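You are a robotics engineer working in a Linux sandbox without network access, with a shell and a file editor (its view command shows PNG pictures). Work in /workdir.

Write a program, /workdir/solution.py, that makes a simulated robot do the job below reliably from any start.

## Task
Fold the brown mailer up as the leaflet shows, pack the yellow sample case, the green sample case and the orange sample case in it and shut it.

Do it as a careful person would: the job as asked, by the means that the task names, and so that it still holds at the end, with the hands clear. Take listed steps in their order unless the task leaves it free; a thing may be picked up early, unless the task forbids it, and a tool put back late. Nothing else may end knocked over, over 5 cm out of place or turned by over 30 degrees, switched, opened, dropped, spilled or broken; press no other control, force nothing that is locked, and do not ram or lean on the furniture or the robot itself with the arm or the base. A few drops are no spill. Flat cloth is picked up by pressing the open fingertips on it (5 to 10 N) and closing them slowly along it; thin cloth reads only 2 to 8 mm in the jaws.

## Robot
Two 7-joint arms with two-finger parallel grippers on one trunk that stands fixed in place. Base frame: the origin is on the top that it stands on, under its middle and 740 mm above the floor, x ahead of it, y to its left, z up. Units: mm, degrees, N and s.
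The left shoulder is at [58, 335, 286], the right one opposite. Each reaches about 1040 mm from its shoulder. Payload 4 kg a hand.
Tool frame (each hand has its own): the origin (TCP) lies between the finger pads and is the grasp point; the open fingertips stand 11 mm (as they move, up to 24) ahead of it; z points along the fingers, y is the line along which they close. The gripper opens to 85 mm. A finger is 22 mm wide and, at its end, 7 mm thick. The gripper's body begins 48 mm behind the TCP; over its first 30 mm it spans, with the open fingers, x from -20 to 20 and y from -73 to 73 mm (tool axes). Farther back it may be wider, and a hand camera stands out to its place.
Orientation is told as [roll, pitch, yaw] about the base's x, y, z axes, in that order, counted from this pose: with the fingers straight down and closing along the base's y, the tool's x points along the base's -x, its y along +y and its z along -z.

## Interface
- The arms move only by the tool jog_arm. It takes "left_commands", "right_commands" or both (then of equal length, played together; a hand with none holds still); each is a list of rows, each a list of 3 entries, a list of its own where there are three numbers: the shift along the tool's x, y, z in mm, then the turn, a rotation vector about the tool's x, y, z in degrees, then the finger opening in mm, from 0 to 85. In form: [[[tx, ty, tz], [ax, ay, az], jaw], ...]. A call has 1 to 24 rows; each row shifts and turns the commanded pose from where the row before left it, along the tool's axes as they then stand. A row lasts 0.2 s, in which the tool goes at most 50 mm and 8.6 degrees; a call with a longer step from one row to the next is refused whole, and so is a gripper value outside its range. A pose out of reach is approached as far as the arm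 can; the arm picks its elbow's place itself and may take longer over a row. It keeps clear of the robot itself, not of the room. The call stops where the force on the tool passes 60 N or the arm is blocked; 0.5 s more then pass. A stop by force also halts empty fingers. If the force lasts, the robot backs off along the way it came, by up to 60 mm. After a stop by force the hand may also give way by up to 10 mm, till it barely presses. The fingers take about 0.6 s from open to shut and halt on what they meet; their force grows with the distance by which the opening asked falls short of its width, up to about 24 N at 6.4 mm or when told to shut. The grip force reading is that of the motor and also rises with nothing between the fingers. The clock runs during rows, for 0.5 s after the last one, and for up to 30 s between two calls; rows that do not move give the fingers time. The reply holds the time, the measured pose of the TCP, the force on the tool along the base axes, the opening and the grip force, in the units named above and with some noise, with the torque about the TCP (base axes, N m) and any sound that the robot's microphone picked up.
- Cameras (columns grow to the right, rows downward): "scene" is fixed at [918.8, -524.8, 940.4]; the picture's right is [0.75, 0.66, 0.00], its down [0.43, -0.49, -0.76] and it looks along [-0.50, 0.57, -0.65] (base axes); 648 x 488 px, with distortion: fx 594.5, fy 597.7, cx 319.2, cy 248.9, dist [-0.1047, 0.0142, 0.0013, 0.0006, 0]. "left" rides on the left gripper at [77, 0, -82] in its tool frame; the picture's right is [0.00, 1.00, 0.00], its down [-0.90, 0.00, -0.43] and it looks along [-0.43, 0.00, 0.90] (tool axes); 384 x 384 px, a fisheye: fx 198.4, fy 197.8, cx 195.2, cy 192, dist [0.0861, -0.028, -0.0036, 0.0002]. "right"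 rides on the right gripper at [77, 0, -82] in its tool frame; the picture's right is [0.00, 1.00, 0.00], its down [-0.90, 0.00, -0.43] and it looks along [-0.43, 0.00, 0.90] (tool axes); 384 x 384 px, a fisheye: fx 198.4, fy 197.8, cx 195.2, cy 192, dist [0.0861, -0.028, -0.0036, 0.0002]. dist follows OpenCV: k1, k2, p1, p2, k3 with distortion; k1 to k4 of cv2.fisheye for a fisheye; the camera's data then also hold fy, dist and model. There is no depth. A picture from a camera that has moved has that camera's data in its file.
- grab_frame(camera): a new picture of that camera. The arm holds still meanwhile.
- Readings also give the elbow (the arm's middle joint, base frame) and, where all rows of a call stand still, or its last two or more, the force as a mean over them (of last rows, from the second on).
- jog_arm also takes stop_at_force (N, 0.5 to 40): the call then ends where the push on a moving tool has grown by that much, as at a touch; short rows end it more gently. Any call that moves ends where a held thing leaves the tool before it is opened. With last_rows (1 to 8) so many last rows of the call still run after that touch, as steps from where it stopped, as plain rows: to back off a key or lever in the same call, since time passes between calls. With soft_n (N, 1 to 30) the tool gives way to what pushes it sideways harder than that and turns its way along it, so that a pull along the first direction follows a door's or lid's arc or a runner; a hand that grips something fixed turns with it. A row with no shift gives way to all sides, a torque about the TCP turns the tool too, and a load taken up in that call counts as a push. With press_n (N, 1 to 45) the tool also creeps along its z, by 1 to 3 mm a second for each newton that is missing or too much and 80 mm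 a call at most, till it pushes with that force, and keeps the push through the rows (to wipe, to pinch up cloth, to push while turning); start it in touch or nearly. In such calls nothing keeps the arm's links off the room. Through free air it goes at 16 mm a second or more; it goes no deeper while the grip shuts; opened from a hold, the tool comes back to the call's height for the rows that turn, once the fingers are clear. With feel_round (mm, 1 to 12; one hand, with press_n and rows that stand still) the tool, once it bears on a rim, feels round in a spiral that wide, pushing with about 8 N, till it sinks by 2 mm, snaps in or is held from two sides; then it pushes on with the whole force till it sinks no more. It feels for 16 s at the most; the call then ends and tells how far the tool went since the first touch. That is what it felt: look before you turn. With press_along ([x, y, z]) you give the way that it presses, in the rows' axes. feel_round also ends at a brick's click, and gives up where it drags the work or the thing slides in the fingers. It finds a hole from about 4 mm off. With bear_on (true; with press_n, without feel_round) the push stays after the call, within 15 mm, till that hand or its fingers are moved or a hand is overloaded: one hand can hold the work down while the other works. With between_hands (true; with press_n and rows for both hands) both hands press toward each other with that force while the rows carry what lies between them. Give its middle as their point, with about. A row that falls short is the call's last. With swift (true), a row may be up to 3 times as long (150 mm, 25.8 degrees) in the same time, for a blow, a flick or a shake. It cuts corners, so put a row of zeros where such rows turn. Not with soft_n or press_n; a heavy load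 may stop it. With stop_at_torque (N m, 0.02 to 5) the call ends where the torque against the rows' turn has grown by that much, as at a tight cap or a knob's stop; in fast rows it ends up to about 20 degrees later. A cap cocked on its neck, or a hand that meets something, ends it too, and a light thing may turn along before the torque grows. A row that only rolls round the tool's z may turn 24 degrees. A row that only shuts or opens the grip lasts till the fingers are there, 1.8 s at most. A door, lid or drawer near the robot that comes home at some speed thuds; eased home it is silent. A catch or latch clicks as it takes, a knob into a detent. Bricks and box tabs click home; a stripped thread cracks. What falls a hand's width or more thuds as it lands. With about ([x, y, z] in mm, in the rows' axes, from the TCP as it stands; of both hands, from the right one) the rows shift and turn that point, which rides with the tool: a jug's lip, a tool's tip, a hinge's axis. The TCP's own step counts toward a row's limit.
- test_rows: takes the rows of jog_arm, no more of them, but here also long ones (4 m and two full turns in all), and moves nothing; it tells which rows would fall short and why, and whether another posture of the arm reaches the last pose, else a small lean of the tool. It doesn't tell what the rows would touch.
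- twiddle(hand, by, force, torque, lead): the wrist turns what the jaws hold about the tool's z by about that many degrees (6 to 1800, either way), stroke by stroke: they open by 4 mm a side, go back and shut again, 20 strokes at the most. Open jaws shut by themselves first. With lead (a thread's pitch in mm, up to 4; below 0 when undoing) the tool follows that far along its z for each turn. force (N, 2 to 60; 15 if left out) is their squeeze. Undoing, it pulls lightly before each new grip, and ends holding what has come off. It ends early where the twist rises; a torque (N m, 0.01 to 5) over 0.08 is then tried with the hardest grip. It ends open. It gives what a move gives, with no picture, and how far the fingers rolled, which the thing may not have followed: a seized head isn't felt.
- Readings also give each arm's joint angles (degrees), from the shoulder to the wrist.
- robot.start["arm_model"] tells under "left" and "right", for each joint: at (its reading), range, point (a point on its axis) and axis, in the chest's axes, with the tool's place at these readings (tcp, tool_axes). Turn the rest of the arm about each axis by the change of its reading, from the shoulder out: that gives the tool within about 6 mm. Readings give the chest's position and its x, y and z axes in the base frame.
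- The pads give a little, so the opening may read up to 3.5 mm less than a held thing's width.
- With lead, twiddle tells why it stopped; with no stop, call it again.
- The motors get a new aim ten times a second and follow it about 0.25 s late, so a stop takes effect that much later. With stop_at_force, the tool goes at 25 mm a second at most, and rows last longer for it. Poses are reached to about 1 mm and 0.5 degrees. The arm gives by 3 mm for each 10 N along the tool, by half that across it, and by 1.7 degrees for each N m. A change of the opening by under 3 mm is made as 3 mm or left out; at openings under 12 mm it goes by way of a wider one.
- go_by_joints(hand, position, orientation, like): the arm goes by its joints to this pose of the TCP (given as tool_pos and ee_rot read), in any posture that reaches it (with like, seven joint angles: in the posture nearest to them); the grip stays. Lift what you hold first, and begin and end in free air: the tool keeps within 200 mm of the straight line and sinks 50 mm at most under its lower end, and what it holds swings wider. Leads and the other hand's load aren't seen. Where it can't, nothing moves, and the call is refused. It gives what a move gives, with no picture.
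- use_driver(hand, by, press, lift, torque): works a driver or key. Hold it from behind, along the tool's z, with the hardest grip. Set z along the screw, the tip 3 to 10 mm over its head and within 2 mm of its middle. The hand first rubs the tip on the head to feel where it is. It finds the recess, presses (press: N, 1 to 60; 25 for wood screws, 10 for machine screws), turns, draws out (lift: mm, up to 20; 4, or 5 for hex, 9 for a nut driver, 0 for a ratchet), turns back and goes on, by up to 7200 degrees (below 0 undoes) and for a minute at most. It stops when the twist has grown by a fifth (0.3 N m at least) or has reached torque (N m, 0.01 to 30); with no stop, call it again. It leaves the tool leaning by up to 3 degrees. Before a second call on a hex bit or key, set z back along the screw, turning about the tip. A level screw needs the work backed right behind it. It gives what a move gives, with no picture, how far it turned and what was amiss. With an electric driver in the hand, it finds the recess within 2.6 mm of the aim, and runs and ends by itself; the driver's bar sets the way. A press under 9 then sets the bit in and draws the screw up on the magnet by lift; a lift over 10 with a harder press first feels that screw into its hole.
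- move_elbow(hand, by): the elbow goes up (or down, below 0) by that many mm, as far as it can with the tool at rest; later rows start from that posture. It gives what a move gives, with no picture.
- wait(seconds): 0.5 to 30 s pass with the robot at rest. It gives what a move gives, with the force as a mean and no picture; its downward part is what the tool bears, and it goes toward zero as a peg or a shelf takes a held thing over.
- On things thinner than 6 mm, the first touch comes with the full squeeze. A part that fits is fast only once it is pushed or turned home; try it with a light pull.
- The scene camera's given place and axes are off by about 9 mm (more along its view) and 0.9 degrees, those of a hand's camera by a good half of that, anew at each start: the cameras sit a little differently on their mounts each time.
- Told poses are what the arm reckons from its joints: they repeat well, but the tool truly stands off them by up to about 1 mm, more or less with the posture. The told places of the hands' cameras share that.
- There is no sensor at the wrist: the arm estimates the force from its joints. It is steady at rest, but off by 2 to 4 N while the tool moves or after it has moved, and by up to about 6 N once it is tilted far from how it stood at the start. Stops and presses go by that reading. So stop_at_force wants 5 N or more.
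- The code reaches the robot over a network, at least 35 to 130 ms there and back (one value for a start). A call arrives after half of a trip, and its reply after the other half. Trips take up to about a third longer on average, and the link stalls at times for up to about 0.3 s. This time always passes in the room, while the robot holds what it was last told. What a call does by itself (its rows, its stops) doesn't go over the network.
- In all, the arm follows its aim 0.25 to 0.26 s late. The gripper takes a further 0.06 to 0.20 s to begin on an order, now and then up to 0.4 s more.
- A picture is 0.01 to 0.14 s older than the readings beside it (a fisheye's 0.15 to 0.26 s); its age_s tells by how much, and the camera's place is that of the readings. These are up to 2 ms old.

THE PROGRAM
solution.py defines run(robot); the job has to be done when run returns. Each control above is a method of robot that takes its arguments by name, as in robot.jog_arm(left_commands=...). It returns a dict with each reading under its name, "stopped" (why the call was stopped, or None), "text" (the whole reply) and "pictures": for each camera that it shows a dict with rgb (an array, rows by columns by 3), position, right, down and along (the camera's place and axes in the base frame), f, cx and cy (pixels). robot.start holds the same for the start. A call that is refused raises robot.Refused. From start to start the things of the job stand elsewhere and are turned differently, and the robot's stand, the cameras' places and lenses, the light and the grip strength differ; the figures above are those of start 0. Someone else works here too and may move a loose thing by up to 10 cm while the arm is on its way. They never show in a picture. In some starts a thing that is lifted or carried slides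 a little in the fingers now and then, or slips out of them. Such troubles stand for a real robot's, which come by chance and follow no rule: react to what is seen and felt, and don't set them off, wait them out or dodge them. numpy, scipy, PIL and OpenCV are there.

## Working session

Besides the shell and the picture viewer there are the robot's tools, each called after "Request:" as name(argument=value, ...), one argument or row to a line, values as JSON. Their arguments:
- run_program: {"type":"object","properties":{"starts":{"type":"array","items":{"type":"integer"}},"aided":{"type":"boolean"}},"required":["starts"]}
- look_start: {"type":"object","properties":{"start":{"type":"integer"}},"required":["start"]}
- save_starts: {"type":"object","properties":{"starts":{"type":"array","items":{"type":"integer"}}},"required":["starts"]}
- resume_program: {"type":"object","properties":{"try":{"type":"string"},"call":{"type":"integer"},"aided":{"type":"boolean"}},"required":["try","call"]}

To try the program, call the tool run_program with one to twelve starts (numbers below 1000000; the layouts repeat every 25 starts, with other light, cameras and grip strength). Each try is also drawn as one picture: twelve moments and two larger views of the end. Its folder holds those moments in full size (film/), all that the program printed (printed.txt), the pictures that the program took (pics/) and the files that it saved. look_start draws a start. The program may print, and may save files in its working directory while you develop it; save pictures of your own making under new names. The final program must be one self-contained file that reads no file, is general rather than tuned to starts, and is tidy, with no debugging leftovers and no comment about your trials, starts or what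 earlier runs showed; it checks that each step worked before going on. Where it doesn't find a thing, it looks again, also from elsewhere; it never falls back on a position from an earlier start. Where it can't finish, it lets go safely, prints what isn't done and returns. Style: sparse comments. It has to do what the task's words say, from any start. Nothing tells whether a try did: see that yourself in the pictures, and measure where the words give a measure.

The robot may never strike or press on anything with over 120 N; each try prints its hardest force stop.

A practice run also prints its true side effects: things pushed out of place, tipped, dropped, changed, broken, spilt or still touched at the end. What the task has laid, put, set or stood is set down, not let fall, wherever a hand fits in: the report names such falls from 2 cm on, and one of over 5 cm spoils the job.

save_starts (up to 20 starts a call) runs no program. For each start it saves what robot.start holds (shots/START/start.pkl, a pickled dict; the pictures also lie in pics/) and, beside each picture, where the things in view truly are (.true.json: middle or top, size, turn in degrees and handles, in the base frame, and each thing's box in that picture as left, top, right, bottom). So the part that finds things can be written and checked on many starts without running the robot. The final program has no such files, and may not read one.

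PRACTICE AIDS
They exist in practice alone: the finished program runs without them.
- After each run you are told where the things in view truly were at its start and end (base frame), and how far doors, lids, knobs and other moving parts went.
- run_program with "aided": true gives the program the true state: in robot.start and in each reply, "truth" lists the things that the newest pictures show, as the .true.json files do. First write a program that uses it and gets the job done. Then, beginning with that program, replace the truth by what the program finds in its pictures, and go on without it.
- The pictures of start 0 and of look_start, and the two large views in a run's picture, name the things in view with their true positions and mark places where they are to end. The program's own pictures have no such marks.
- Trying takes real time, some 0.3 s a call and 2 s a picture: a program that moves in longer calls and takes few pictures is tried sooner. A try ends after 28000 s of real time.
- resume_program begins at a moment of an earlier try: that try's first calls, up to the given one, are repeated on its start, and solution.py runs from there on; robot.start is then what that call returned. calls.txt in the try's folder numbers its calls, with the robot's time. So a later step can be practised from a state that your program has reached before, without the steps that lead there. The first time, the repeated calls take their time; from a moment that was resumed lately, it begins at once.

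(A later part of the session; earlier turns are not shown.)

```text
start 129: the program ran to its end; ended at 842 s after 381 calls; force stops 0; side effects: none; picture: runs/069_start129/film.png
truly, at the start (base frame, mm): brown mailer middle [245.0, 148.0, 2.0], turned 62.0 degrees; yellow sample case middle [248.0, -192.0, 9.0], turned -116.0 degrees; brown mailer inside top [241.0, 150.0, 3.0], turned 62.0 degrees; green sample case middle [138.0, -145.0, 9.0], turned 48.0 degrees; orange sample case middle [218.0, 409.0, 9.0], turned -126.0 degrees; brown mailer right inner wall middle [338.0, 324.0, 2.0], turned to 0.0 degrees (shut 90.0, open 0.0); brown mailer left front ear middle [263.0, 4.0, 2.0], turned to -0.0 degrees (shut 90.0, open 0.0); brown mailer right wall top middle [322.0, 294.0, 2.0], turned to 0.0 degrees (shut 90.0, open 0.0); brown mailer front wall middle [320.0, 108.0, 2.0], turned to 0.0 degrees (shut 90.0, open 0.0); brown mailer right front ear middle [374.0, 214.0, 2.0], turned to -0.0 degrees (shut 90.0, open 0.0); brown mailer right outer wall middle [305.0, 263.0, 2.0], turned to -0.0 degrees (shut 90.0, open 0.0); brown mailer left outer wall middle [184.0, 33.0, 2.0], turned to -0.0 degrees (shut 90.0, open 0.0); brown mailer left wall top middle [168.0, 2.0, 2.0], turned to 0.0 degrees (shut 90.0, open 0.0); brown mailer right back ear middle [226.0, 292.0, 2.0], turned to 0.0 degrees (shut 90.0, open 0.0); brown mailer left inner wall middle [152.0, -28.0, 2.0], turned to 0.0 degrees (shut 90.0, open 0.0); brown mailer left back ear middle [115.0, 82.0, 2.0], turned to 0.0 degrees (shut 90.0, open 0.0)
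truly, at the end (base frame, mm): brown mailer right wall top middle [336.0, 184.0, 65.0], turned to 84.6 degrees (shut 90.0, open 0.0); brown mailer left wall top middle [335.0, -6.0, 65.0], turned to 82.4 degrees (shut 90.0, open 0.0); brown mailer right outer wall middle [336.0, 188.0, 33.0], turned to 89.6 degrees (shut 90.0, open 0.0); brown mailer left outer wall middle [335.0, -9.0, 33.0], turned to 89.6 degrees (shut 90.0, open 0.0); brown mailer right lid wing middle [335.0, 175.0, 39.0], turned to 92.7 degrees (shut 90.0, open 0.0); brown mailer left lid wing middle [334.0, 3.0, 39.0], turned to 91.5 degrees (shut 90.0, open 0.0); brown mailer right inner wall middle [336.0, 181.0, 34.0], turned to 94.7 degrees (shut 90.0, open 0.0); brown mailer left inner wall middle [335.0, -2.0, 34.0], turned to 96.9 degrees (shut 90.0, open 0.0); brown mailer lid middle [335.0, 89.0, 62.0], turned to 91.3 degrees (shut 90.0, open 0.0); brown mailer back wall middle [282.0, 89.0, 33.0], turned to 91.2 degrees (shut 90.0, open 0.0); red cord reel middle [260.0, -325.0, 15.0], turned 90.0 degrees; brown mailer front wall middle [390.0, 89.0, 33.0], turned to 89.2 degrees (shut 90.0, open 0.0); rod knob middle [150.0, -330.0, 11.0], turned -90.0 degrees; blue cord reel middle [230.0, -425.0, 15.0], turned 90.0 degrees; yellow cord reel middle [110.0, -420.0, 15.0], turned 90.0 degrees
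truly, parts that move: brown mailer right inner wall turns from 90 (shut) to 0 (open) degrees: 0 at the start, 0 to 109 on the way, 94.7 at the end; brown mailer left front ear turns from 90 (shut) to 0 (open) degrees: -0 at the start, -13.3 to 156.4 on the way, 89.5 at the end; brown mailer right wall top turns from 90 (shut) to 0 (open) degrees: 0 at the start, 0 to 98.3 on the way, 84.6 at the end; brown mailer front wall turns from 90 (shut) to 0 (open) degrees: 0 at the start, 0 to 141.3 on the way, 89.2 at the end; brown mailer right front ear turns from 90 (shut) to 0 (open) degrees: -0 at the start, -13.3 to 157.8 on the way, 89.5 at the end; brown mailer right outer wall turns from 90 (shut) to 0 (open) degrees: -0 at the start, -0 to 90 on the way, 89.6 at the end; brown mailer left outer wall turns from 90 (shut) to 0 (open) degrees: -0 at the start, -0 to 90.4 on the way, 89.6 at the end; brown mailer left wall top turns from 90 (shut) to 0 (open) degrees: 0 at the start, -0.3 to 98.6 on the way, 82.4 at the end
The mailer is folded, packed and shut.

start 130: the program ran to its end; ended at 900 s after 410 calls; force stops 0; side effects: none; picture: runs/069_start130/film.png
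truly, at the start (base frame, mm): brown mailer middle [271.0, 22.0, 2.0], turned 77.0 degrees; yellow sample case middle [300.0, -273.0, 9.0], turned -11.0 degrees; brown mailer inside top [267.0, 23.0, 3.0], turned 77.0 degrees; green sample case middle [68.0, -224.0, 9.0], turned 120.0 degrees; orange sample case middle [155.0, 286.0, 9.0], turned 87.0 degrees; brown mailer right front ear middle [380.0, 117.0, 2.0], turned to -0.0 degrees (shut 90.0, open 0.0); brown mailer right outer wall middle [301.0, 148.0, 2.0], turned to -0.0 degrees (shut 90.0, open 0.0); brown mailer front wall middle [354.0, 2.0, 2.0], turned to 0.0 degrees (shut 90.0, open 0.0); brown mailer right wall top middle [309.0, 182.0, 2.0], turned to 0.0 degrees (shut 90.0, open 0.0); brown mailer right inner wall middle [317.0, 215.0, 2.0], turned to 0.0 degrees (shut 90.0, open 0.0); brown mailer left front ear middle [325.0, -113.0, 2.0], turned to -0.0 degrees (shut 90.0, open 0.0); brown mailer right back ear middle [217.0, 157.0, 2.0], turned to 0.0 degrees (shut 90.0, open 0.0); brown mailer back wall middle [188.0, 42.0, 2.0], turned to -0.0 degrees (shut 90.0, open 0.0); brown mailer left inner wall middle [224.0, -172.0, 2.0], turned to 0.0 degrees (shut 90.0, open 0.0); brown mailer left wall top middle [232.0, -139.0, 2.0], turned to 0.0 degrees (shut 90.0, open 0.0); brown mailer left outer wall middle [241.0, -105.0, 2.0], turned to -0.0 degrees (shut 90.0, open 0.0)
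truly, at the end (base frame, mm): brown mailer left wall top middle [340.0, -9.0, 65.0], turned to 81.6 degrees (shut 90.0, open 0.0); brown mailer right wall top middle [339.0, 182.0, 65.0], turned to 84.2 degrees (shut 90.0, open 0.0); brown mailer left outer wall middle [340.0, -12.0, 33.0], turned to 89.6 degrees (shut 90.0, open 0.0); brown mailer right outer wall middle [339.0, 185.0, 33.0], turned to 89.6 degrees (shut 90.0, open 0.0); brown mailer left lid wing middle [339.0, 1.0, 39.0], turned to 92.9 degrees (shut 90.0, open 0.0); brown mailer right lid wing middle [338.0, 173.0, 39.0], turned to 91.8 degrees (shut 90.0, open 0.0); brown mailer left inner wall middle [340.0, -5.0, 35.0], turned to 97.7 degrees (shut 90.0, open 0.0); brown mailer right inner wall middle [339.0, 178.0, 34.0], turned to 95.1 degrees (shut 90.0, open 0.0); brown mailer lid middle [339.0, 87.0, 62.0], turned to 91.4 degrees (shut 90.0, open 0.0); brown mailer back wall middle [286.0, 86.0, 33.0], turned to 91.1 degrees (shut 90.0, open 0.0); brown mailer front wall middle [394.0, 87.0, 33.0], turned to 89.2 degrees (shut 90.0, open 0.0); red cord reel middle [260.0, -425.0, 15.0], turned 90.0 degrees; rod knob middle [150.0, -430.0, 11.0], turned -90.0 degrees
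truly, parts that move: brown mailer right front ear turns from 90 (shut) to 0 (open) degrees: -0 at the start, -14.6 to 158.5 on the way, 89.5 at the end; brown mailer right outer wall turns from 90 (shut) to 0 (open) degrees: -0 at the start, -0.1 to 90 on the way, 89.6 at the end; brown mailer front wall turns from 90 (shut) to 0 (open) degrees: 0 at the start, 0 to 141.9 on the way, 89.2 at the end; brown mailer right wall top turns from 90 (shut) to 0 (open) degrees: 0 at the start, 0 to 98.2 on the way, 84.2 at the end; brown mailer right inner wall turns from 90 (shut) to 0 (open) degrees: 0 at the start, 0 to 109.7 on the way, 95.1 at the end; brown mailer left front ear turns from 90 (shut) to 0 (open) degrees: -0 at the start, -14.6 to 158.7 on the way, 89.5 at the end; brown mailer right back ear turns from 90 (shut) to 0 (open) degrees: 0 at the start, -61 to 162.7 on the way, 89.5 at the end; brown mailer back wall turns from 90 (shut) to 0 (open) degrees: -0 at the start, -0 to 157.6 on the way, 91.1 at the end
The mailer is folded, packed and shut.

start 131: the program ran to its end; ended at 816 s after 382 calls; force stops 0; side effects: none; picture: runs/069_start131/film.png
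truly, at the start (base frame, mm): brown mailer middle [202.0, 83.0, 2.0], turned 76.0 degrees; yellow sample case middle [303.0, -204.0, 9.0], turned -20.0 degrees; brown mailer inside top [198.0, 84.0, 3.0], turned 76.0 degrees; green sample case middle [92.0, -230.0, 9.0], turned 34.0 degrees; orange sample case middle [193.0, 459.0, 9.0], turned 65.0 degrees; brown mailer left front ear middle [255.0, -53.0, 2.0], turned to -0.0 degrees (shut 90.0, open 0.0); brown mailer front wall middle [285.0, 62.0, 2.0], turned to 0.0 degrees (shut 90.0, open 0.0); brown mailer right front ear middle [313.0, 177.0, 2.0], turned to -0.0 degrees (shut 90.0, open 0.0); brown mailer left outer wall middle [170.0, -43.0, 2.0], turned to -0.0 degrees (shut 90.0, open 0.0); brown mailer left wall top middle [162.0, -77.0, 2.0], turned to 0.0 degrees (shut 90.0, open 0.0); brown mailer left inner wall middle [153.0, -110.0, 2.0], turned to 0.0 degrees (shut 90.0, open 0.0); red cord reel middle [260.0, -325.0, 15.0], turned 90.0 degrees; brown mailer right inner wall middle [251.0, 276.0, 2.0], turned to 0.0 degrees (shut 90.0, open 0.0); brown mailer right outer wall middle [234.0, 209.0, 2.0], turned to -0.0 degrees (shut 90.0, open 0.0); brown mailer right wall top middle [243.0, 242.0, 2.0], turned to 0.0 degrees (shut 90.0, open 0.0); brown mailer left back ear middle [91.0, -12.0, 2.0], turned to 0.0 degrees (shut 90.0, open 0.0)
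truly, at the end (base frame, mm): brown mailer left wall top middle [326.0, -5.0, 65.0], turned to 81.5 degrees (shut 90.0, open 0.0); brown mailer right wall top middle [335.0, 185.0, 65.0], turned to 84.8 degrees (shut 90.0, open 0.0); brown mailer left outer wall middle [326.0, -8.0, 33.0], turned to 89.6 degrees (shut 90.0, open 0.0); brown mailer left lid wing middle [326.0, 4.0, 39.0], turned to 91.2 degrees (shut 90.0, open 0.0); brown mailer right outer wall middle [335.0, 189.0, 33.0], turned to 89.6 degrees (shut 90.0, open 0.0); brown mailer right lid wing middle [333.0, 176.0, 39.0], turned to 92.1 degrees (shut 90.0, open 0.0); brown mailer left inner wall middle [326.0, -1.0, 35.0], turned to 97.8 degrees (shut 90.0, open 0.0); brown mailer right inner wall middle [334.0, 182.0, 34.0], turned to 94.5 degrees (shut 90.0, open 0.0); brown mailer lid middle [330.0, 90.0, 62.0], turned to 91.3 degrees (shut 90.0, open 0.0); brown mailer back wall middle [277.0, 93.0, 33.0], turned to 91.2 degrees (shut 90.0, open 0.0); red cord reel middle [260.0, -325.0, 15.0], turned 90.0 degrees; brown mailer front wall middle [385.0, 88.0, 33.0], turned to 89.2 degrees (shut 90.0, open 0.0); rod knob middle [150.0, -330.0, 11.0], turned -90.0 degrees; blue cord reel middle [230.0, -425.0, 15.0], turned 90.0 degrees; yellow cord reel middle [110.0, -420.0, 15.0], turned 90.0 degrees
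truly, parts that move: brown mailer left front ear turns from 90 (shut) to 0 (open) degrees: -0 at the start, -16.1 to 160.1 on the way, 89.5 at the end; brown mailer front wall turns from 90 (shut) to 0 (open) degrees: 0 at the start, 0 to 142.3 on the way, 89.2 at the end; brown mailer right front ear turns from 90 (shut) to 0 (open) degrees: -0 at the start, -16.1 to 156.9 on the way, 89.5 at the end; brown mailer left outer wall turns from 90 (shut) to 0 (open) degrees: -0 at the start, -0 to 90.4 on the way, 89.6 at the end; brown mailer left wall top turns from 90 (shut) to 0 (open) degrees: 0 at the start, -0.4 to 99.1 on the way, 81.5 at the end; brown mailer left inner wall turns from 90 (shut) to 0 (open) degrees: 0 at the start, 0 to 109 on the way, 97.8 at the end; brown mailer right inner wall turns from 90 (shut) to 0 (open) degrees: 0 at the start, 0 to 108.6 on the way, 94.5 at the end; brown mailer right outer wall turns from 90 (shut) to 0 (open) degrees: -0 at the start, -0 to 90.3 on the way, 89.6 at the end
The mailer is folded, packed and shut.

start 132: the program ran to its end; ended at 816 s after 378 calls; force stops 0; side effects: none; picture: runs/069_start132/film.png
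truly, at the start (base frame, mm): brown mailer middle [239.0, 94.0, 2.0], turned 90.0 degrees; yellow sample case middle [79.0, -123.0, 9.0], turned 1.0 degrees; brown mailer inside top [235.0, 94.0, 3.0], turned 90.0 degrees; green sample case middle [149.0, -209.0, 9.0], turned 148.0 degrees; orange sample case middle [297.0, 413.0, 9.0], turned 151.0 degrees; brown mailer left front ear middle [323.0, -25.0, 2.0], turned to -0.0 degrees (shut 90.0, open 0.0); brown mailer front wall middle [324.0, 94.0, 2.0], turned to 0.0 degrees (shut 90.0, open 0.0); brown mailer left outer wall middle [239.0, -36.0, 2.0], turned to -0.0 degrees (shut 90.0, open 0.0); brown mailer right front ear middle [323.0, 213.0, 2.0], turned to -0.0 degrees (shut 90.0, open 0.0); brown mailer left wall top middle [239.0, -71.0, 2.0], turned to 0.0 degrees (shut 90.0, open 0.0); brown mailer left inner wall middle [239.0, -105.0, 2.0], turned to 0.0 degrees (shut 90.0, open 0.0); brown mailer right inner wall middle [239.0, 293.0, 2.0], turned to 0.0 degrees (shut 90.0, open 0.0); brown mailer right wall top middle [239.0, 259.0, 2.0], turned to 0.0 degrees (shut 90.0, open 0.0); brown mailer right outer wall middle [239.0, 224.0, 2.0], turned to -0.0 degrees (shut 90.0, open 0.0); brown mailer left back ear middle [155.0, -25.0, 2.0], turned to 0.0 degrees (shut 90.0, open 0.0); brown mailer back wall middle [153.0, 94.0, 2.0], turned to -0.0 degrees (shut 90.0, open 0.0)
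truly, at the end (base frame, mm): brown mailer left wall top middle [330.0, -7.0, 65.0], turned to 82.8 degrees (shut 90.0, open 0.0); brown mailer right wall top middle [328.0, 184.0, 65.0], turned to 84.6 degrees (shut 90.0, open 0.0); brown mailer left outer wall middle [330.0, -10.0, 33.0], turned to 89.6 degrees (shut 90.0, open 0.0); brown mailer left lid wing middle [329.0, 3.0, 39.0], turned to 93.8 degrees (shut 90.0, open 0.0); brown mailer right outer wall middle [328.0, 187.0, 33.0], turned to 89.6 degrees (shut 90.0, open 0.0); brown mailer left inner wall middle [330.0, -3.0, 34.0], turned to 96.5 degrees (shut 90.0, open 0.0); brown mailer right lid wing middle [327.0, 174.0, 39.0], turned to 93.0 degrees (shut 90.0, open 0.0); brown mailer right inner wall middle [328.0, 180.0, 34.0], turned to 94.7 degrees (shut 90.0, open 0.0); brown mailer lid middle [329.0, 88.0, 62.0], turned to 91.3 degrees (shut 90.0, open 0.0); brown mailer back wall middle [276.0, 88.0, 33.0], turned to 91.2 degrees (shut 90.0, open 0.0); brown mailer tuck flap middle [380.0, 89.0, 32.0], turned to 88.3 degrees (shut 90.0, open 0.0); brown mailer front wall middle [383.0, 89.0, 33.0], turned to 89.2 degrees (shut 90.0, open 0.0); red cord reel middle [260.0, -375.0, 15.0], turned 90.0 degrees; rod knob middle [150.0, -380.0, 11.0], turned -90.0 degrees; blue cord reel middle [230.0, -475.0, 15.0], turned 90.0 degrees
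truly, parts that move: brown mailer left front ear turns from 90 (shut) to 0 (open) degrees: -0 at the start, -16.5 to 156.1 on the way, 89.5 at the end; brown mailer front wall turns from 90 (shut) to 0 (open) degrees: 0 at the start, 0 to 142.5 on the way, 89.2 at the end; brown mailer left outer wall turns from 90 (shut) to 0 (open) degrees: -0 at the start, -0 to 90.4 on the way, 89.6 at the end; brown mailer right front ear turns from 90 (shut) to 0 (open) degrees: -0 at the start, -16.5 to 158.5 on the way, 89.5 at the end; brown mailer left wall top turns from 90 (shut) to 0 (open) degrees: 0 at the start, -0.4 to 98.7 on the way, 82.8 at the end; brown mailer left inner wall turns from 90 (shut) to 0 (open) degrees: 0 at the start, 0 to 108.8 on the way, 96.5 at the end; brown mailer right inner wall turns from 90 (shut) to 0 (open) degrees: 0 at the start, 0 to 108.7 on the way, 94.7 at the end; brown mailer right wall top turns from 90 (shut) to 0 (open) degrees: 0 at the start, 0 to 98.3 on the way, 84.6 at the end
The mailer is folded, packed and shut.

start 133: the program ran to its end; ended at 800 s after 372 calls; force stops 0; side effects: none; picture: runs/069_start133/film.png
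truly, at the start (base frame, mm): brown mailer middle [276.0, 107.0, 2.0], turned 94.0 degrees; yellow sample case middle [275.0, -212.0, 9.0], turned -83.0 degrees; brown mailer inside top [272.0, 106.0, 3.0], turned 94.0 degrees; green sample case middle [-5.0, -197.0, 9.0], turned -110.0 degrees; orange sample case middle [265.0, 447.0, 9.0], turned -80.0 degrees; brown mailer left front ear middle [367.0, -7.0, 2.0], turned to -0.0 degrees (shut 90.0, open 0.0); brown mailer left wall top middle [286.0, -58.0, 2.0], turned to 0.0 degrees (shut 90.0, open 0.0); brown mailer left outer wall middle [284.0, -23.0, 2.0], turned to -0.0 degrees (shut 90.0, open 0.0); brown mailer left inner wall middle [288.0, -92.0, 2.0], turned to 0.0 degrees (shut 90.0, open 0.0); brown mailer front wall middle [361.0, 112.0, 2.0], turned to 0.0 degrees (shut 90.0, open 0.0); brown mailer right front ear middle [352.0, 230.0, 2.0], turned to -0.0 degrees (shut 90.0, open 0.0); brown mailer left back ear middle [199.0, -17.0, 2.0], turned to 0.0 degrees (shut 90.0, open 0.0); brown mailer right inner wall middle [264.0, 305.0, 2.0], turned to 0.0 degrees (shut 90.0, open 0.0); brown mailer right wall top middle [266.0, 271.0, 2.0], turned to 0.0 degrees (shut 90.0, open 0.0); brown mailer right outer wall middle [268.0, 236.0, 2.0], turned to -0.0 degrees (shut 90.0, open 0.0); brown mailer back wall middle [190.0, 101.0, 2.0], turned to -0.0 degrees (shut 90.0, open 0.0)
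truly, at the end (base frame, mm): brown mailer left wall top middle [341.0, -5.0, 65.0], turned to 82.1 degrees (shut 90.0, open 0.0); brown mailer right wall top middle [329.0, 185.0, 65.0], turned to 85.4 degrees (shut 90.0, open 0.0); brown mailer left outer wall middle [341.0, -8.0, 33.0], turned to 89.6 degrees (shut 90.0, open 0.0); brown mailer right outer wall middle [329.0, 189.0, 33.0], turned to 89.6 degrees (shut 90.0, open 0.0); brown mailer left lid wing middle [339.0, 4.0, 39.0], turned to 91.9 degrees (shut 90.0, open 0.0); brown mailer right lid wing middle [329.0, 175.0, 39.0], turned to 94.1 degrees (shut 90.0, open 0.0); brown mailer left inner wall middle [341.0, -1.0, 35.0], turned to 97.2 degrees (shut 90.0, open 0.0); brown mailer right inner wall middle [330.0, 182.0, 34.0], turned to 94.0 degrees (shut 90.0, open 0.0); brown mailer lid middle [335.0, 90.0, 62.0], turned to 91.3 degrees (shut 90.0, open 0.0); brown mailer back wall middle [282.0, 87.0, 33.0], turned to 91.2 degrees (shut 90.0, open 0.0); red cord reel middle [260.0, -325.0, 15.0], turned 90.0 degrees; brown mailer tuck flap middle [386.0, 93.0, 32.0], turned to 88.3 degrees (shut 90.0, open 0.0); brown mailer front wall middle [389.0, 94.0, 33.0], turned to 89.2 degrees (shut 90.0, open 0.0); rod knob middle [150.0, -330.0, 11.0], turned -90.0 degrees; blue cord reel middle [230.0, -425.0, 15.0], turned 90.0 degrees; yellow cord reel middle [110.0, -420.0, 15.0], turned 90.0 degrees
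truly, parts that move: brown mailer left front ear turns from 90 (shut) to 0 (open) degrees: -0 at the start, -14.6 to 158.7 on the way, 89.5 at the end; brown mailer left wall top turns from 90 (shut) to 0 (open) degrees: 0 at the start, -0.4 to 98.4 on the way, 82.1 at the end; brown mailer left outer wall turns from 90 (shut) to 0 (open) degrees: -0 at the start, -0 to 90.4 on the way, 89.6 at the end; brown mailer left inner wall turns from 90 (shut) to 0 (open) degrees: 0 at the start, 0 to 109.1 on the way, 97.2 at the end; brown mailer front wall turns from 90 (shut) to 0 (open) degrees: 0 at the start, 0 to 142 on the way, 89.2 at the end; brown mailer right front ear turns from 90 (shut) to 0 (open) degrees: -0 at the start, -14.6 to 157.1 on the way, 89.5 at the end; brown mailer left back ear turns from 90 (shut) to 0 (open) degrees: 0 at the start, -64.3 to 153.8 on the way, 89.5 at the end; brown mailer right inner wall turns from 90 (shut) to 0 (open) degrees: 0 at the start, -0.1 to 108.5 on the way, 94 at the end
The mailer is folded, packed and shut.

start 134: the program ran to its end; ended at 1451 s after 774 calls; force stops 0; side effects: none; picture: runs/069_start134/film.png
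truly, at the start (base frame, mm): brown mailer middle [192.0, 161.0, 2.0], turned 56.0 degrees; yellow sample case middle [270.0, -182.0, 9.0], turned 123.0 degrees; brown mailer inside top [189.0, 163.0, 3.0], turned 56.0 degrees; green sample case middle [109.0, -219.0, 9.0], turned -23.0 degrees; orange sample case middle [198.0, 424.0, 9.0], turned -14.0 degrees; brown mailer front wall middle [263.0, 114.0, 2.0], turned to 0.0 degrees (shut 90.0, open 0.0); brown mailer right inner wall middle [302.0, 327.0, 2.0], turned to 0.0 degrees (shut 90.0, open 0.0); brown mailer left front ear middle [196.0, 15.0, 2.0], turned to -0.0 degrees (shut 90.0, open 0.0); brown mailer right front ear middle [328.0, 213.0, 2.0], turned to -0.0 degrees (shut 90.0, open 0.0); brown mailer right wall top middle [283.0, 298.0, 2.0], turned to 0.0 degrees (shut 90.0, open 0.0); brown mailer right outer wall middle [264.0, 269.0, 2.0], turned to -0.0 degrees (shut 90.0, open 0.0); brown mailer left outer wall middle [120.0, 53.0, 2.0], turned to -0.0 degrees (shut 90.0, open 0.0); brown mailer right back ear middle [188.0, 306.0, 2.0], turned to 0.0 degrees (shut 90.0, open 0.0); brown mailer left wall top middle [101.0, 23.0, 2.0], turned to 0.0 degrees (shut 90.0, open 0.0); brown mailer left inner wall middle [82.0, -5.0, 2.0], turned to 0.0 degrees (shut 90.0, open 0.0); brown mailer back wall middle [121.0, 208.0, 2.0], turned to -0.0 degrees (shut 90.0, open 0.0)
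truly, at the end (base frame, mm): brown mailer middle [324.0, 88.0, 2.0], turned 92.0 degrees; yellow sample case middle [313.0, 144.0, 12.0], turned 7.0 degrees; brown mailer inside top [320.0, 88.0, 3.0], turned 92.0 degrees; green sample case middle [109.0, -219.0, 9.0], turned -23.0 degrees; orange sample case middle [198.0, 424.0, 9.0], turned -14.0 degrees; brown mailer right lid wing middle [265.0, 196.0, 117.0], turned to 0.1 degrees (shut 90.0, open 0.0); brown mailer left lid wing middle [274.0, -24.0, 117.0], turned to 0.4 degrees (shut 90.0, open 0.0); brown mailer tuck flap middle [269.0, 86.0, 197.0], turned to -0.0 degrees (shut 90.0, open 0.0); brown mailer lid middle [269.0, 86.0, 117.0], turned to 0.3 degrees (shut 90.0, open 0.0); brown mailer right wall top middle [320.0, 184.0, 65.0], turned to 84.3 degrees (shut 90.0, open 0.0); brown mailer left wall top middle [328.0, -7.0, 65.0], turned to 80.6 degrees (shut 90.0, open 0.0); brown mailer right outer wall middle [320.0, 187.0, 33.0], turned to 89.6 degrees (shut 90.0, open 0.0); brown mailer right inner wall middle [320.0, 180.0, 34.0], turned to 95.1 degrees (shut 90.0, open 0.0); brown mailer left outer wall middle [328.0, -10.0, 33.0], turned to 89.6 degrees (shut 90.0, open 0.0); brown mailer left inner wall middle [328.0, -3.0, 35.0], turned to 98.6 degrees (shut 90.0, open 0.0); brown mailer back wall middle [270.0, 86.0, 33.0], turned to 89.4 degrees (shut 90.0, open 0.0)
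truly, parts that move: brown mailer front wall turns from 90 (shut) to 0 (open) degrees: 0 at the start, 0 to 141.4 on the way, 90 at the end; brown mailer right inner wall turns from 90 (shut) to 0 (open) degrees: 0 at the start, 0 to 109.5 on the way, 95.1 at the end; brown mailer left front ear turns from 90 (shut) to 0 (open) degrees: -0 at the start, -13.5 to 157.1 on the way, 89.5 at the end; brown mailer right front ear turns from 90 (shut) to 0 (open) degrees: -0 at the start, -13.5 to 160.1 on the way, 89.5 at the end; brown mailer right wall top turns from 90 (shut) to 0 (open) degrees: 0 at the start, 0 to 98.8 on the way, 84.3 at the end; brown mailer right outer wall turns from 90 (shut) to 0 (open) degrees: -0 at the start, -0 to 90.4 on the way, 89.6 at the end; brown mailer left outer wall turns from 90 (shut) to 0 (open) degrees: -0 at the start, -0 to 90.4 on the way, 89.6 at the end; brown mailer right back ear turns from 90 (shut) to 0 (open) degrees: 0 at the start, -63.1 to 161.6 on the way, 89.5 at the end
Could not pack the green case: the green case could not be picked up. Not done: pack the green case; pack the orange case; close the cases up; fold the right wing; fold the left wing; bend the flap; tuck the flap in; press the lid shut

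start 135: the program ran to its end; ended at 837 s after 403 calls; force stops 0; side effects: none; picture: runs/069_start135/film.png
truly, at the start (base frame, mm): brown mailer middle [212.0, 176.0, 2.0], turned 102.0 degrees; yellow sample case middle [220.0, -147.0, 9.0], turned 41.0 degrees; brown mailer inside top [208.0, 176.0, 3.0], turned 102.0 degrees; green sample case middle [67.0, -172.0, 9.0], turned -61.0 degrees; orange sample case middle [240.0, 465.0, 9.0], turned 148.0 degrees; brown mailer left front ear middle [318.0, 77.0, 2.0], turned to -0.0 degrees (shut 90.0, open 0.0); brown mailer right front ear middle [270.0, 310.0, 2.0], turned to -0.0 degrees (shut 90.0, open 0.0); brown mailer right inner wall middle [172.0, 371.0, 2.0], turned to 0.0 degrees (shut 90.0, open 0.0); brown mailer left wall top middle [245.0, 15.0, 2.0], turned to 0.0 degrees (shut 90.0, open 0.0); brown mailer left outer wall middle [238.0, 49.0, 2.0], turned to -0.0 degrees (shut 90.0, open 0.0); brown mailer left inner wall middle [251.0, -19.0, 2.0], turned to 0.0 degrees (shut 90.0, open 0.0); brown mailer right wall top middle [178.0, 338.0, 2.0], turned to 0.0 degrees (shut 90.0, open 0.0); brown mailer front wall middle [295.0, 193.0, 2.0], turned to 0.0 degrees (shut 90.0, open 0.0); brown mailer right outer wall middle [185.0, 304.0, 2.0], turned to -0.0 degrees (shut 90.0, open 0.0); brown mailer left back ear middle [153.0, 43.0, 2.0], turned to 0.0 degrees (shut 90.0, open 0.0); brown mailer back wall middle [128.0, 159.0, 2.0], turned to -0.0 degrees (shut 90.0, open 0.0)
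truly, at the end (base frame, mm): brown mailer right wall top middle [338.0, 185.0, 65.0], turned to 83.0 degrees (shut 90.0, open 0.0); brown mailer left wall top middle [341.0, -6.0, 65.0], turned to 82.6 degrees (shut 90.0, open 0.0); brown mailer right outer wall middle [338.0, 188.0, 33.0], turned to 89.6 degrees (shut 90.0, open 0.0); brown mailer left outer wall middle [341.0, -9.0, 33.0], turned to 89.6 degrees (shut 90.0, open 0.0); brown mailer right lid wing middle [337.0, 175.0, 39.0], turned to 94.5 degrees (shut 90.0, open 0.0); brown mailer left lid wing middle [340.0, 3.0, 39.0], turned to 91.6 degrees (shut 90.0, open 0.0); brown mailer right inner wall middle [338.0, 181.0, 34.0], turned to 96.3 degrees (shut 90.0, open 0.0); brown mailer left inner wall middle [341.0, -2.0, 34.0], turned to 96.7 degrees (shut 90.0, open 0.0); brown mailer lid middle [340.0, 90.0, 62.0], turned to 91.3 degrees (shut 90.0, open 0.0); brown mailer back wall middle [287.0, 89.0, 33.0], turned to 91.2 degrees (shut 90.0, open 0.0); red cord reel middle [260.0, -325.0, 15.0], turned 90.0 degrees; brown mailer tuck flap middle [391.0, 90.0, 32.0], turned to 88.2 degrees (shut 90.0, open 0.0); brown mailer front wall middle [394.0, 91.0, 33.0], turned to 89.2 degrees (shut 90.0, open 0.0); rod knob middle [150.0, -330.0, 11.0], turned -90.0 degrees; blue cord reel middle [230.0, -425.0, 15.0], turned 90.0 degrees; yellow cord reel middle [110.0, -420.0, 15.0], turned 90.0 degrees
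truly, parts that move: brown mailer left front ear turns from 90 (shut) to 0 (open) degrees: -0 at the start, -14.3 to 159.8 on the way, 89.5 at the end; brown mailer right front ear turns from 90 (shut) to 0 (open) degrees: -0 at the start, -14.3 to 157 on the way, 89.5 at the end; brown mailer right inner wall turns from 90 (shut) to 0 (open) degrees: 0 at the start, -0.1 to 108.4 on the way, 96.3 at the end; brown mailer left wall top turns from 90 (shut) to 0 (open) degrees: 0 at the start, -0.3 to 98.3 on the way, 82.6 at the end; brown mailer left outer wall turns from 90 (shut) to 0 (open) degrees: -0 at the start, -0.1 to 90.4 on the way, 89.6 at the end; brown mailer left inner wall turns from 90 (shut) to 0 (open) degrees: 0 at the start, 0 to 109.5 on the way, 96.7 at the end; brown mailer right wall top turns from 90 (shut) to 0 (open) degrees: 0 at the start, 0 to 98.8 on the way, 83 at the end; brown mailer front wall turns from 90 (shut) to 0 (open) degrees: 0 at the start, 0 to 141.8 on the way, 89.2 at the end
The mailer is folded, packed and shut.

start 136: the program ran to its end; ended at 847 s after 391 calls; force stops 0; side effects: none; picture: runs/069_start136/film.png
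truly, at the start (base frame, mm): brown mailer middle [200.0, 147.0, 2.0], turned 121.0 degrees; yellow sample case middle [263.0, -202.0, 9.0], turned -118.0 degrees; brown mailer inside top [196.0, 145.0, 3.0], turned 121.0 degrees; green sample case middle [76.0, -169.0, 9.0], turned -139.0 degrees; orange sample case middle [252.0, 428.0, 9.0], turned 8.0 degrees; brown mailer left inner wall middle [303.0, -23.0, 2.0], turned to 0.0 degrees (shut 90.0, open 0.0); brown mailer left wall top middle [285.0, 6.0, 2.0], turned to 0.0 degrees (shut 90.0, open 0.0); brown mailer left outer wall middle [267.0, 36.0, 2.0], turned to -0.0 degrees (shut 90.0, open 0.0); brown mailer left front ear middle [333.0, 89.0, 2.0], turned to -0.0 degrees (shut 90.0, open 0.0); brown mailer right front ear middle [210.0, 292.0, 2.0], turned to -0.0 degrees (shut 90.0, open 0.0); brown mailer left back ear middle [189.0, 2.0, 2.0], turned to 0.0 degrees (shut 90.0, open 0.0); brown mailer front wall middle [272.0, 191.0, 2.0], turned to 0.0 degrees (shut 90.0, open 0.0); brown mailer left lid wing middle [112.0, -35.0, 2.0], turned to 0.0 degrees (shut 90.0, open 0.0); brown mailer back wall middle [126.0, 102.0, 2.0], turned to -0.0 degrees (shut 90.0, open 0.0); red cord reel middle [260.0, -325.0, 15.0], turned 90.0 degrees; brown mailer right outer wall middle [132.0, 258.0, 2.0], turned to -0.0 degrees (shut 90.0, open 0.0)
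truly, at the end (base frame, mm): brown mailer left wall top middle [347.0, -6.0, 65.0], turned to 81.2 degrees (shut 90.0, open 0.0); brown mailer right wall top middle [335.0, 184.0, 65.0], turned to 84.6 degrees (shut 90.0, open 0.0); brown mailer left outer wall middle [347.0, -9.0, 33.0], turned to 89.6 degrees (shut 90.0, open 0.0); brown mailer right outer wall middle [335.0, 187.0, 33.0], turned to 89.6 degrees (shut 90.0, open 0.0); brown mailer right lid wing middle [334.0, 175.0, 39.0], turned to 92.9 degrees (shut 90.0, open 0.0); brown mailer left lid wing middle [345.0, 4.0, 39.0], turned to 93.4 degrees (shut 90.0, open 0.0); brown mailer left inner wall middle [346.0, -2.0, 35.0], turned to 98.0 degrees (shut 90.0, open 0.0); brown mailer right inner wall middle [335.0, 180.0, 34.0], turned to 94.8 degrees (shut 90.0, open 0.0); brown mailer lid middle [340.0, 89.0, 62.0], turned to 91.4 degrees (shut 90.0, open 0.0); brown mailer back wall middle [288.0, 86.0, 33.0], turned to 91.1 degrees (shut 90.0, open 0.0); red cord reel middle [260.0, -325.0, 15.0], turned 90.0 degrees; brown mailer front wall middle [395.0, 92.0, 33.0], turned to 89.3 degrees (shut 90.0, open 0.0); rod knob middle [150.0, -330.0, 11.0], turned -90.0 degrees; blue cord reel middle [230.0, -425.0, 15.0], turned 90.0 degrees; yellow cord reel middle [110.0, -420.0, 15.0], turned 90.0 degrees
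truly, parts that move: brown mailer left inner wall turns from 90 (shut) to 0 (open) degrees: 0 at the start, 0 to 110 on the way, 98 at the end; brown mailer left wall top turns from 90 (shut) to 0 (open) degrees: 0 at the start, -0.4 to 98.9 on the way, 81.2 at the end; brown mailer left outer wall turns from 90 (shut) to 0 (open) degrees: -0 at the start, -0 to 90.4 on the way, 89.6 at the end; brown mailer left front ear turns from 90 (shut) to 0 (open) degrees: -0 at the start, -14.4 to 157.6 on the way, 89.5 at the end; brown mailer right front ear turns from 90 (shut) to 0 (open) degrees: -0 at the start, -14.4 to 158.3 on the way, 89.5 at the end; brown mailer left back ear turns from 90 (shut) to 0 (open) degrees: 0 at the start, -62.5 to 154.5 on the way, 89.5 at the end; brown mailer front wall turns from 90 (shut) to 0 (open) degrees: 0 at the start, -0.1 to 141.9 on the way, 89.3 at the end; brown mailer left lid wing turns from 90 (shut) to 0 (open) degrees: 0 at the start, 0 to 160.7 on the way, 93.4 at the end
The mailer is folded, packed and shut.

start 137: the program ran to its end; ended at 899 s after 422 calls; force stops 0; side effects: none; picture: runs/069_start137/film.png
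truly, at the start (base frame, mm): brown mailer middle [235.0, 12.0, 2.0], turned 65.0 degrees; yellow sample case middle [246.0, -252.0, 9.0], turned 54.0 degrees; brown mailer inside top [232.0, 14.0, 3.0], turned 65.0 degrees; green sample case middle [23.0, -168.0, 9.0], turned -62.0 degrees; orange sample case middle [179.0, 393.0, 9.0], turned 128.0 degrees; brown mailer left front ear middle [261.0, -131.0, 2.0], turned to -0.0 degrees (shut 90.0, open 0.0); brown mailer front wall middle [312.0, -24.0, 2.0], turned to 0.0 degrees (shut 90.0, open 0.0); brown mailer right inner wall middle [320.0, 192.0, 2.0], turned to 0.0 degrees (shut 90.0, open 0.0); brown mailer right wall top middle [305.0, 161.0, 2.0], turned to 0.0 degrees (shut 90.0, open 0.0); brown mailer right front ear middle [362.0, 84.0, 2.0], turned to -0.0 degrees (shut 90.0, open 0.0); brown mailer right outer wall middle [290.0, 130.0, 2.0], turned to -0.0 degrees (shut 90.0, open 0.0); red cord reel middle [260.0, -375.0, 15.0], turned 90.0 degrees; brown mailer left outer wall middle [180.0, -106.0, 2.0], turned to -0.0 degrees (shut 90.0, open 0.0); brown mailer left wall top middle [165.0, -137.0, 2.0], turned to 0.0 degrees (shut 90.0, open 0.0); brown mailer left inner wall middle [151.0, -168.0, 2.0], turned to 0.0 degrees (shut 90.0, open 0.0); brown mailer right back ear middle [210.0, 155.0, 2.0], turned to 0.0 degrees (shut 90.0, open 0.0)
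truly, at the end (base frame, mm): brown mailer right wall top middle [336.0, 183.0, 65.0], turned to 86.0 degrees (shut 90.0, open 0.0); brown mailer left wall top middle [341.0, -7.0, 65.0], turned to 82.1 degrees (shut 90.0, open 0.0); brown mailer right outer wall middle [336.0, 186.0, 33.0], turned to 89.6 degrees (shut 90.0, open 0.0); brown mailer right lid wing middle [335.0, 173.0, 39.0], turned to 94.5 degrees (shut 90.0, open 0.0); brown mailer left outer wall middle [341.0, -11.0, 33.0], turned to 89.6 degrees (shut 90.0, open 0.0); brown mailer left lid wing middle [340.0, 2.0, 39.0], turned to 92.1 degrees (shut 90.0, open 0.0); brown mailer right inner wall middle [336.0, 179.0, 34.0], turned to 93.3 degrees (shut 90.0, open 0.0); brown mailer left inner wall middle [341.0, -3.0, 35.0], turned to 97.2 degrees (shut 90.0, open 0.0); brown mailer lid middle [338.0, 88.0, 62.0], turned to 91.5 degrees (shut 90.0, open 0.0); brown mailer back wall middle [285.0, 87.0, 33.0], turned to 91.1 degrees (shut 90.0, open 0.0); brown mailer front wall middle [393.0, 89.0, 33.0], turned to 89.3 degrees (shut 90.0, open 0.0); red cord reel middle [260.0, -375.0, 15.0], turned 90.0 degrees; rod knob middle [150.0, -380.0, 11.0], turned -90.0 degrees; blue cord reel middle [230.0, -475.0, 15.0], turned 90.0 degrees
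truly, parts that move: brown mailer left front ear turns from 90 (shut) to 0 (open) degrees: -0 at the start, -13 to 157.4 on the way, 89.5 at the end; brown mailer front wall turns from 90 (shut) to 0 (open) degrees: 0 at the start, 0 to 141.2 on the way, 89.3 at the end; brown mailer right inner wall turns from 90 (shut) to 0 (open) degrees: 0 at the start, -0.1 to 109.1 on the way, 93.3 at the end; brown mailer right wall top turns from 90 (shut) to 0 (open) degrees: 0 at the start, 0 to 98.8 on the way, 86 at the end; brown mailer right front ear turns from 90 (shut) to 0 (open) degrees: -0 at the start, -13 to 156.3 on the way, 89.5 at the end; brown mailer right outer wall turns from 90 (shut) to 0 (open) degrees: -0 at the start, -0.1 to 90.3 on the way, 89.6 at the end; brown mailer left outer wall turns from 90 (shut) to 0 (open) degrees: -0 at the start, -0 to 90.4 on the way, 89.6 at the end; brown mailer left wall top turns from 90 (shut) to 0 (open) degrees: 0 at the start, -0.4 to 98 on the way, 82.1 at the end
The mailer is folded, packed and shut.
```

```bash
cd /workdir; ls runs | tail -15; ls runs/069_start134 | head; tail -30 runs/069_start134/printed.txt; wc -l src/*.py solution.py
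```

```text
068_start46
068_start71
068_start96
069_start126
069_start127
069_start128
069_start129
069_start130
069_start131
069_start132
069_start133
069_start134
069_start135
069_start136
069_start137
calls.txt
film
film.png
pics
printed.txt
solution.py
Could not pack the green case: the green case could not be picked up. Not done: pack the green case; pack the orange case; close the cases up; fold the right wing; fold the left wing; bend the flap; tuck the flap in; press the lid shut
   214 src/1_base.py
   322 src/2_vision.py
   117 src/3_folds.py
   715 src/4_job.py
  1368 solution.py
  2736 total
```

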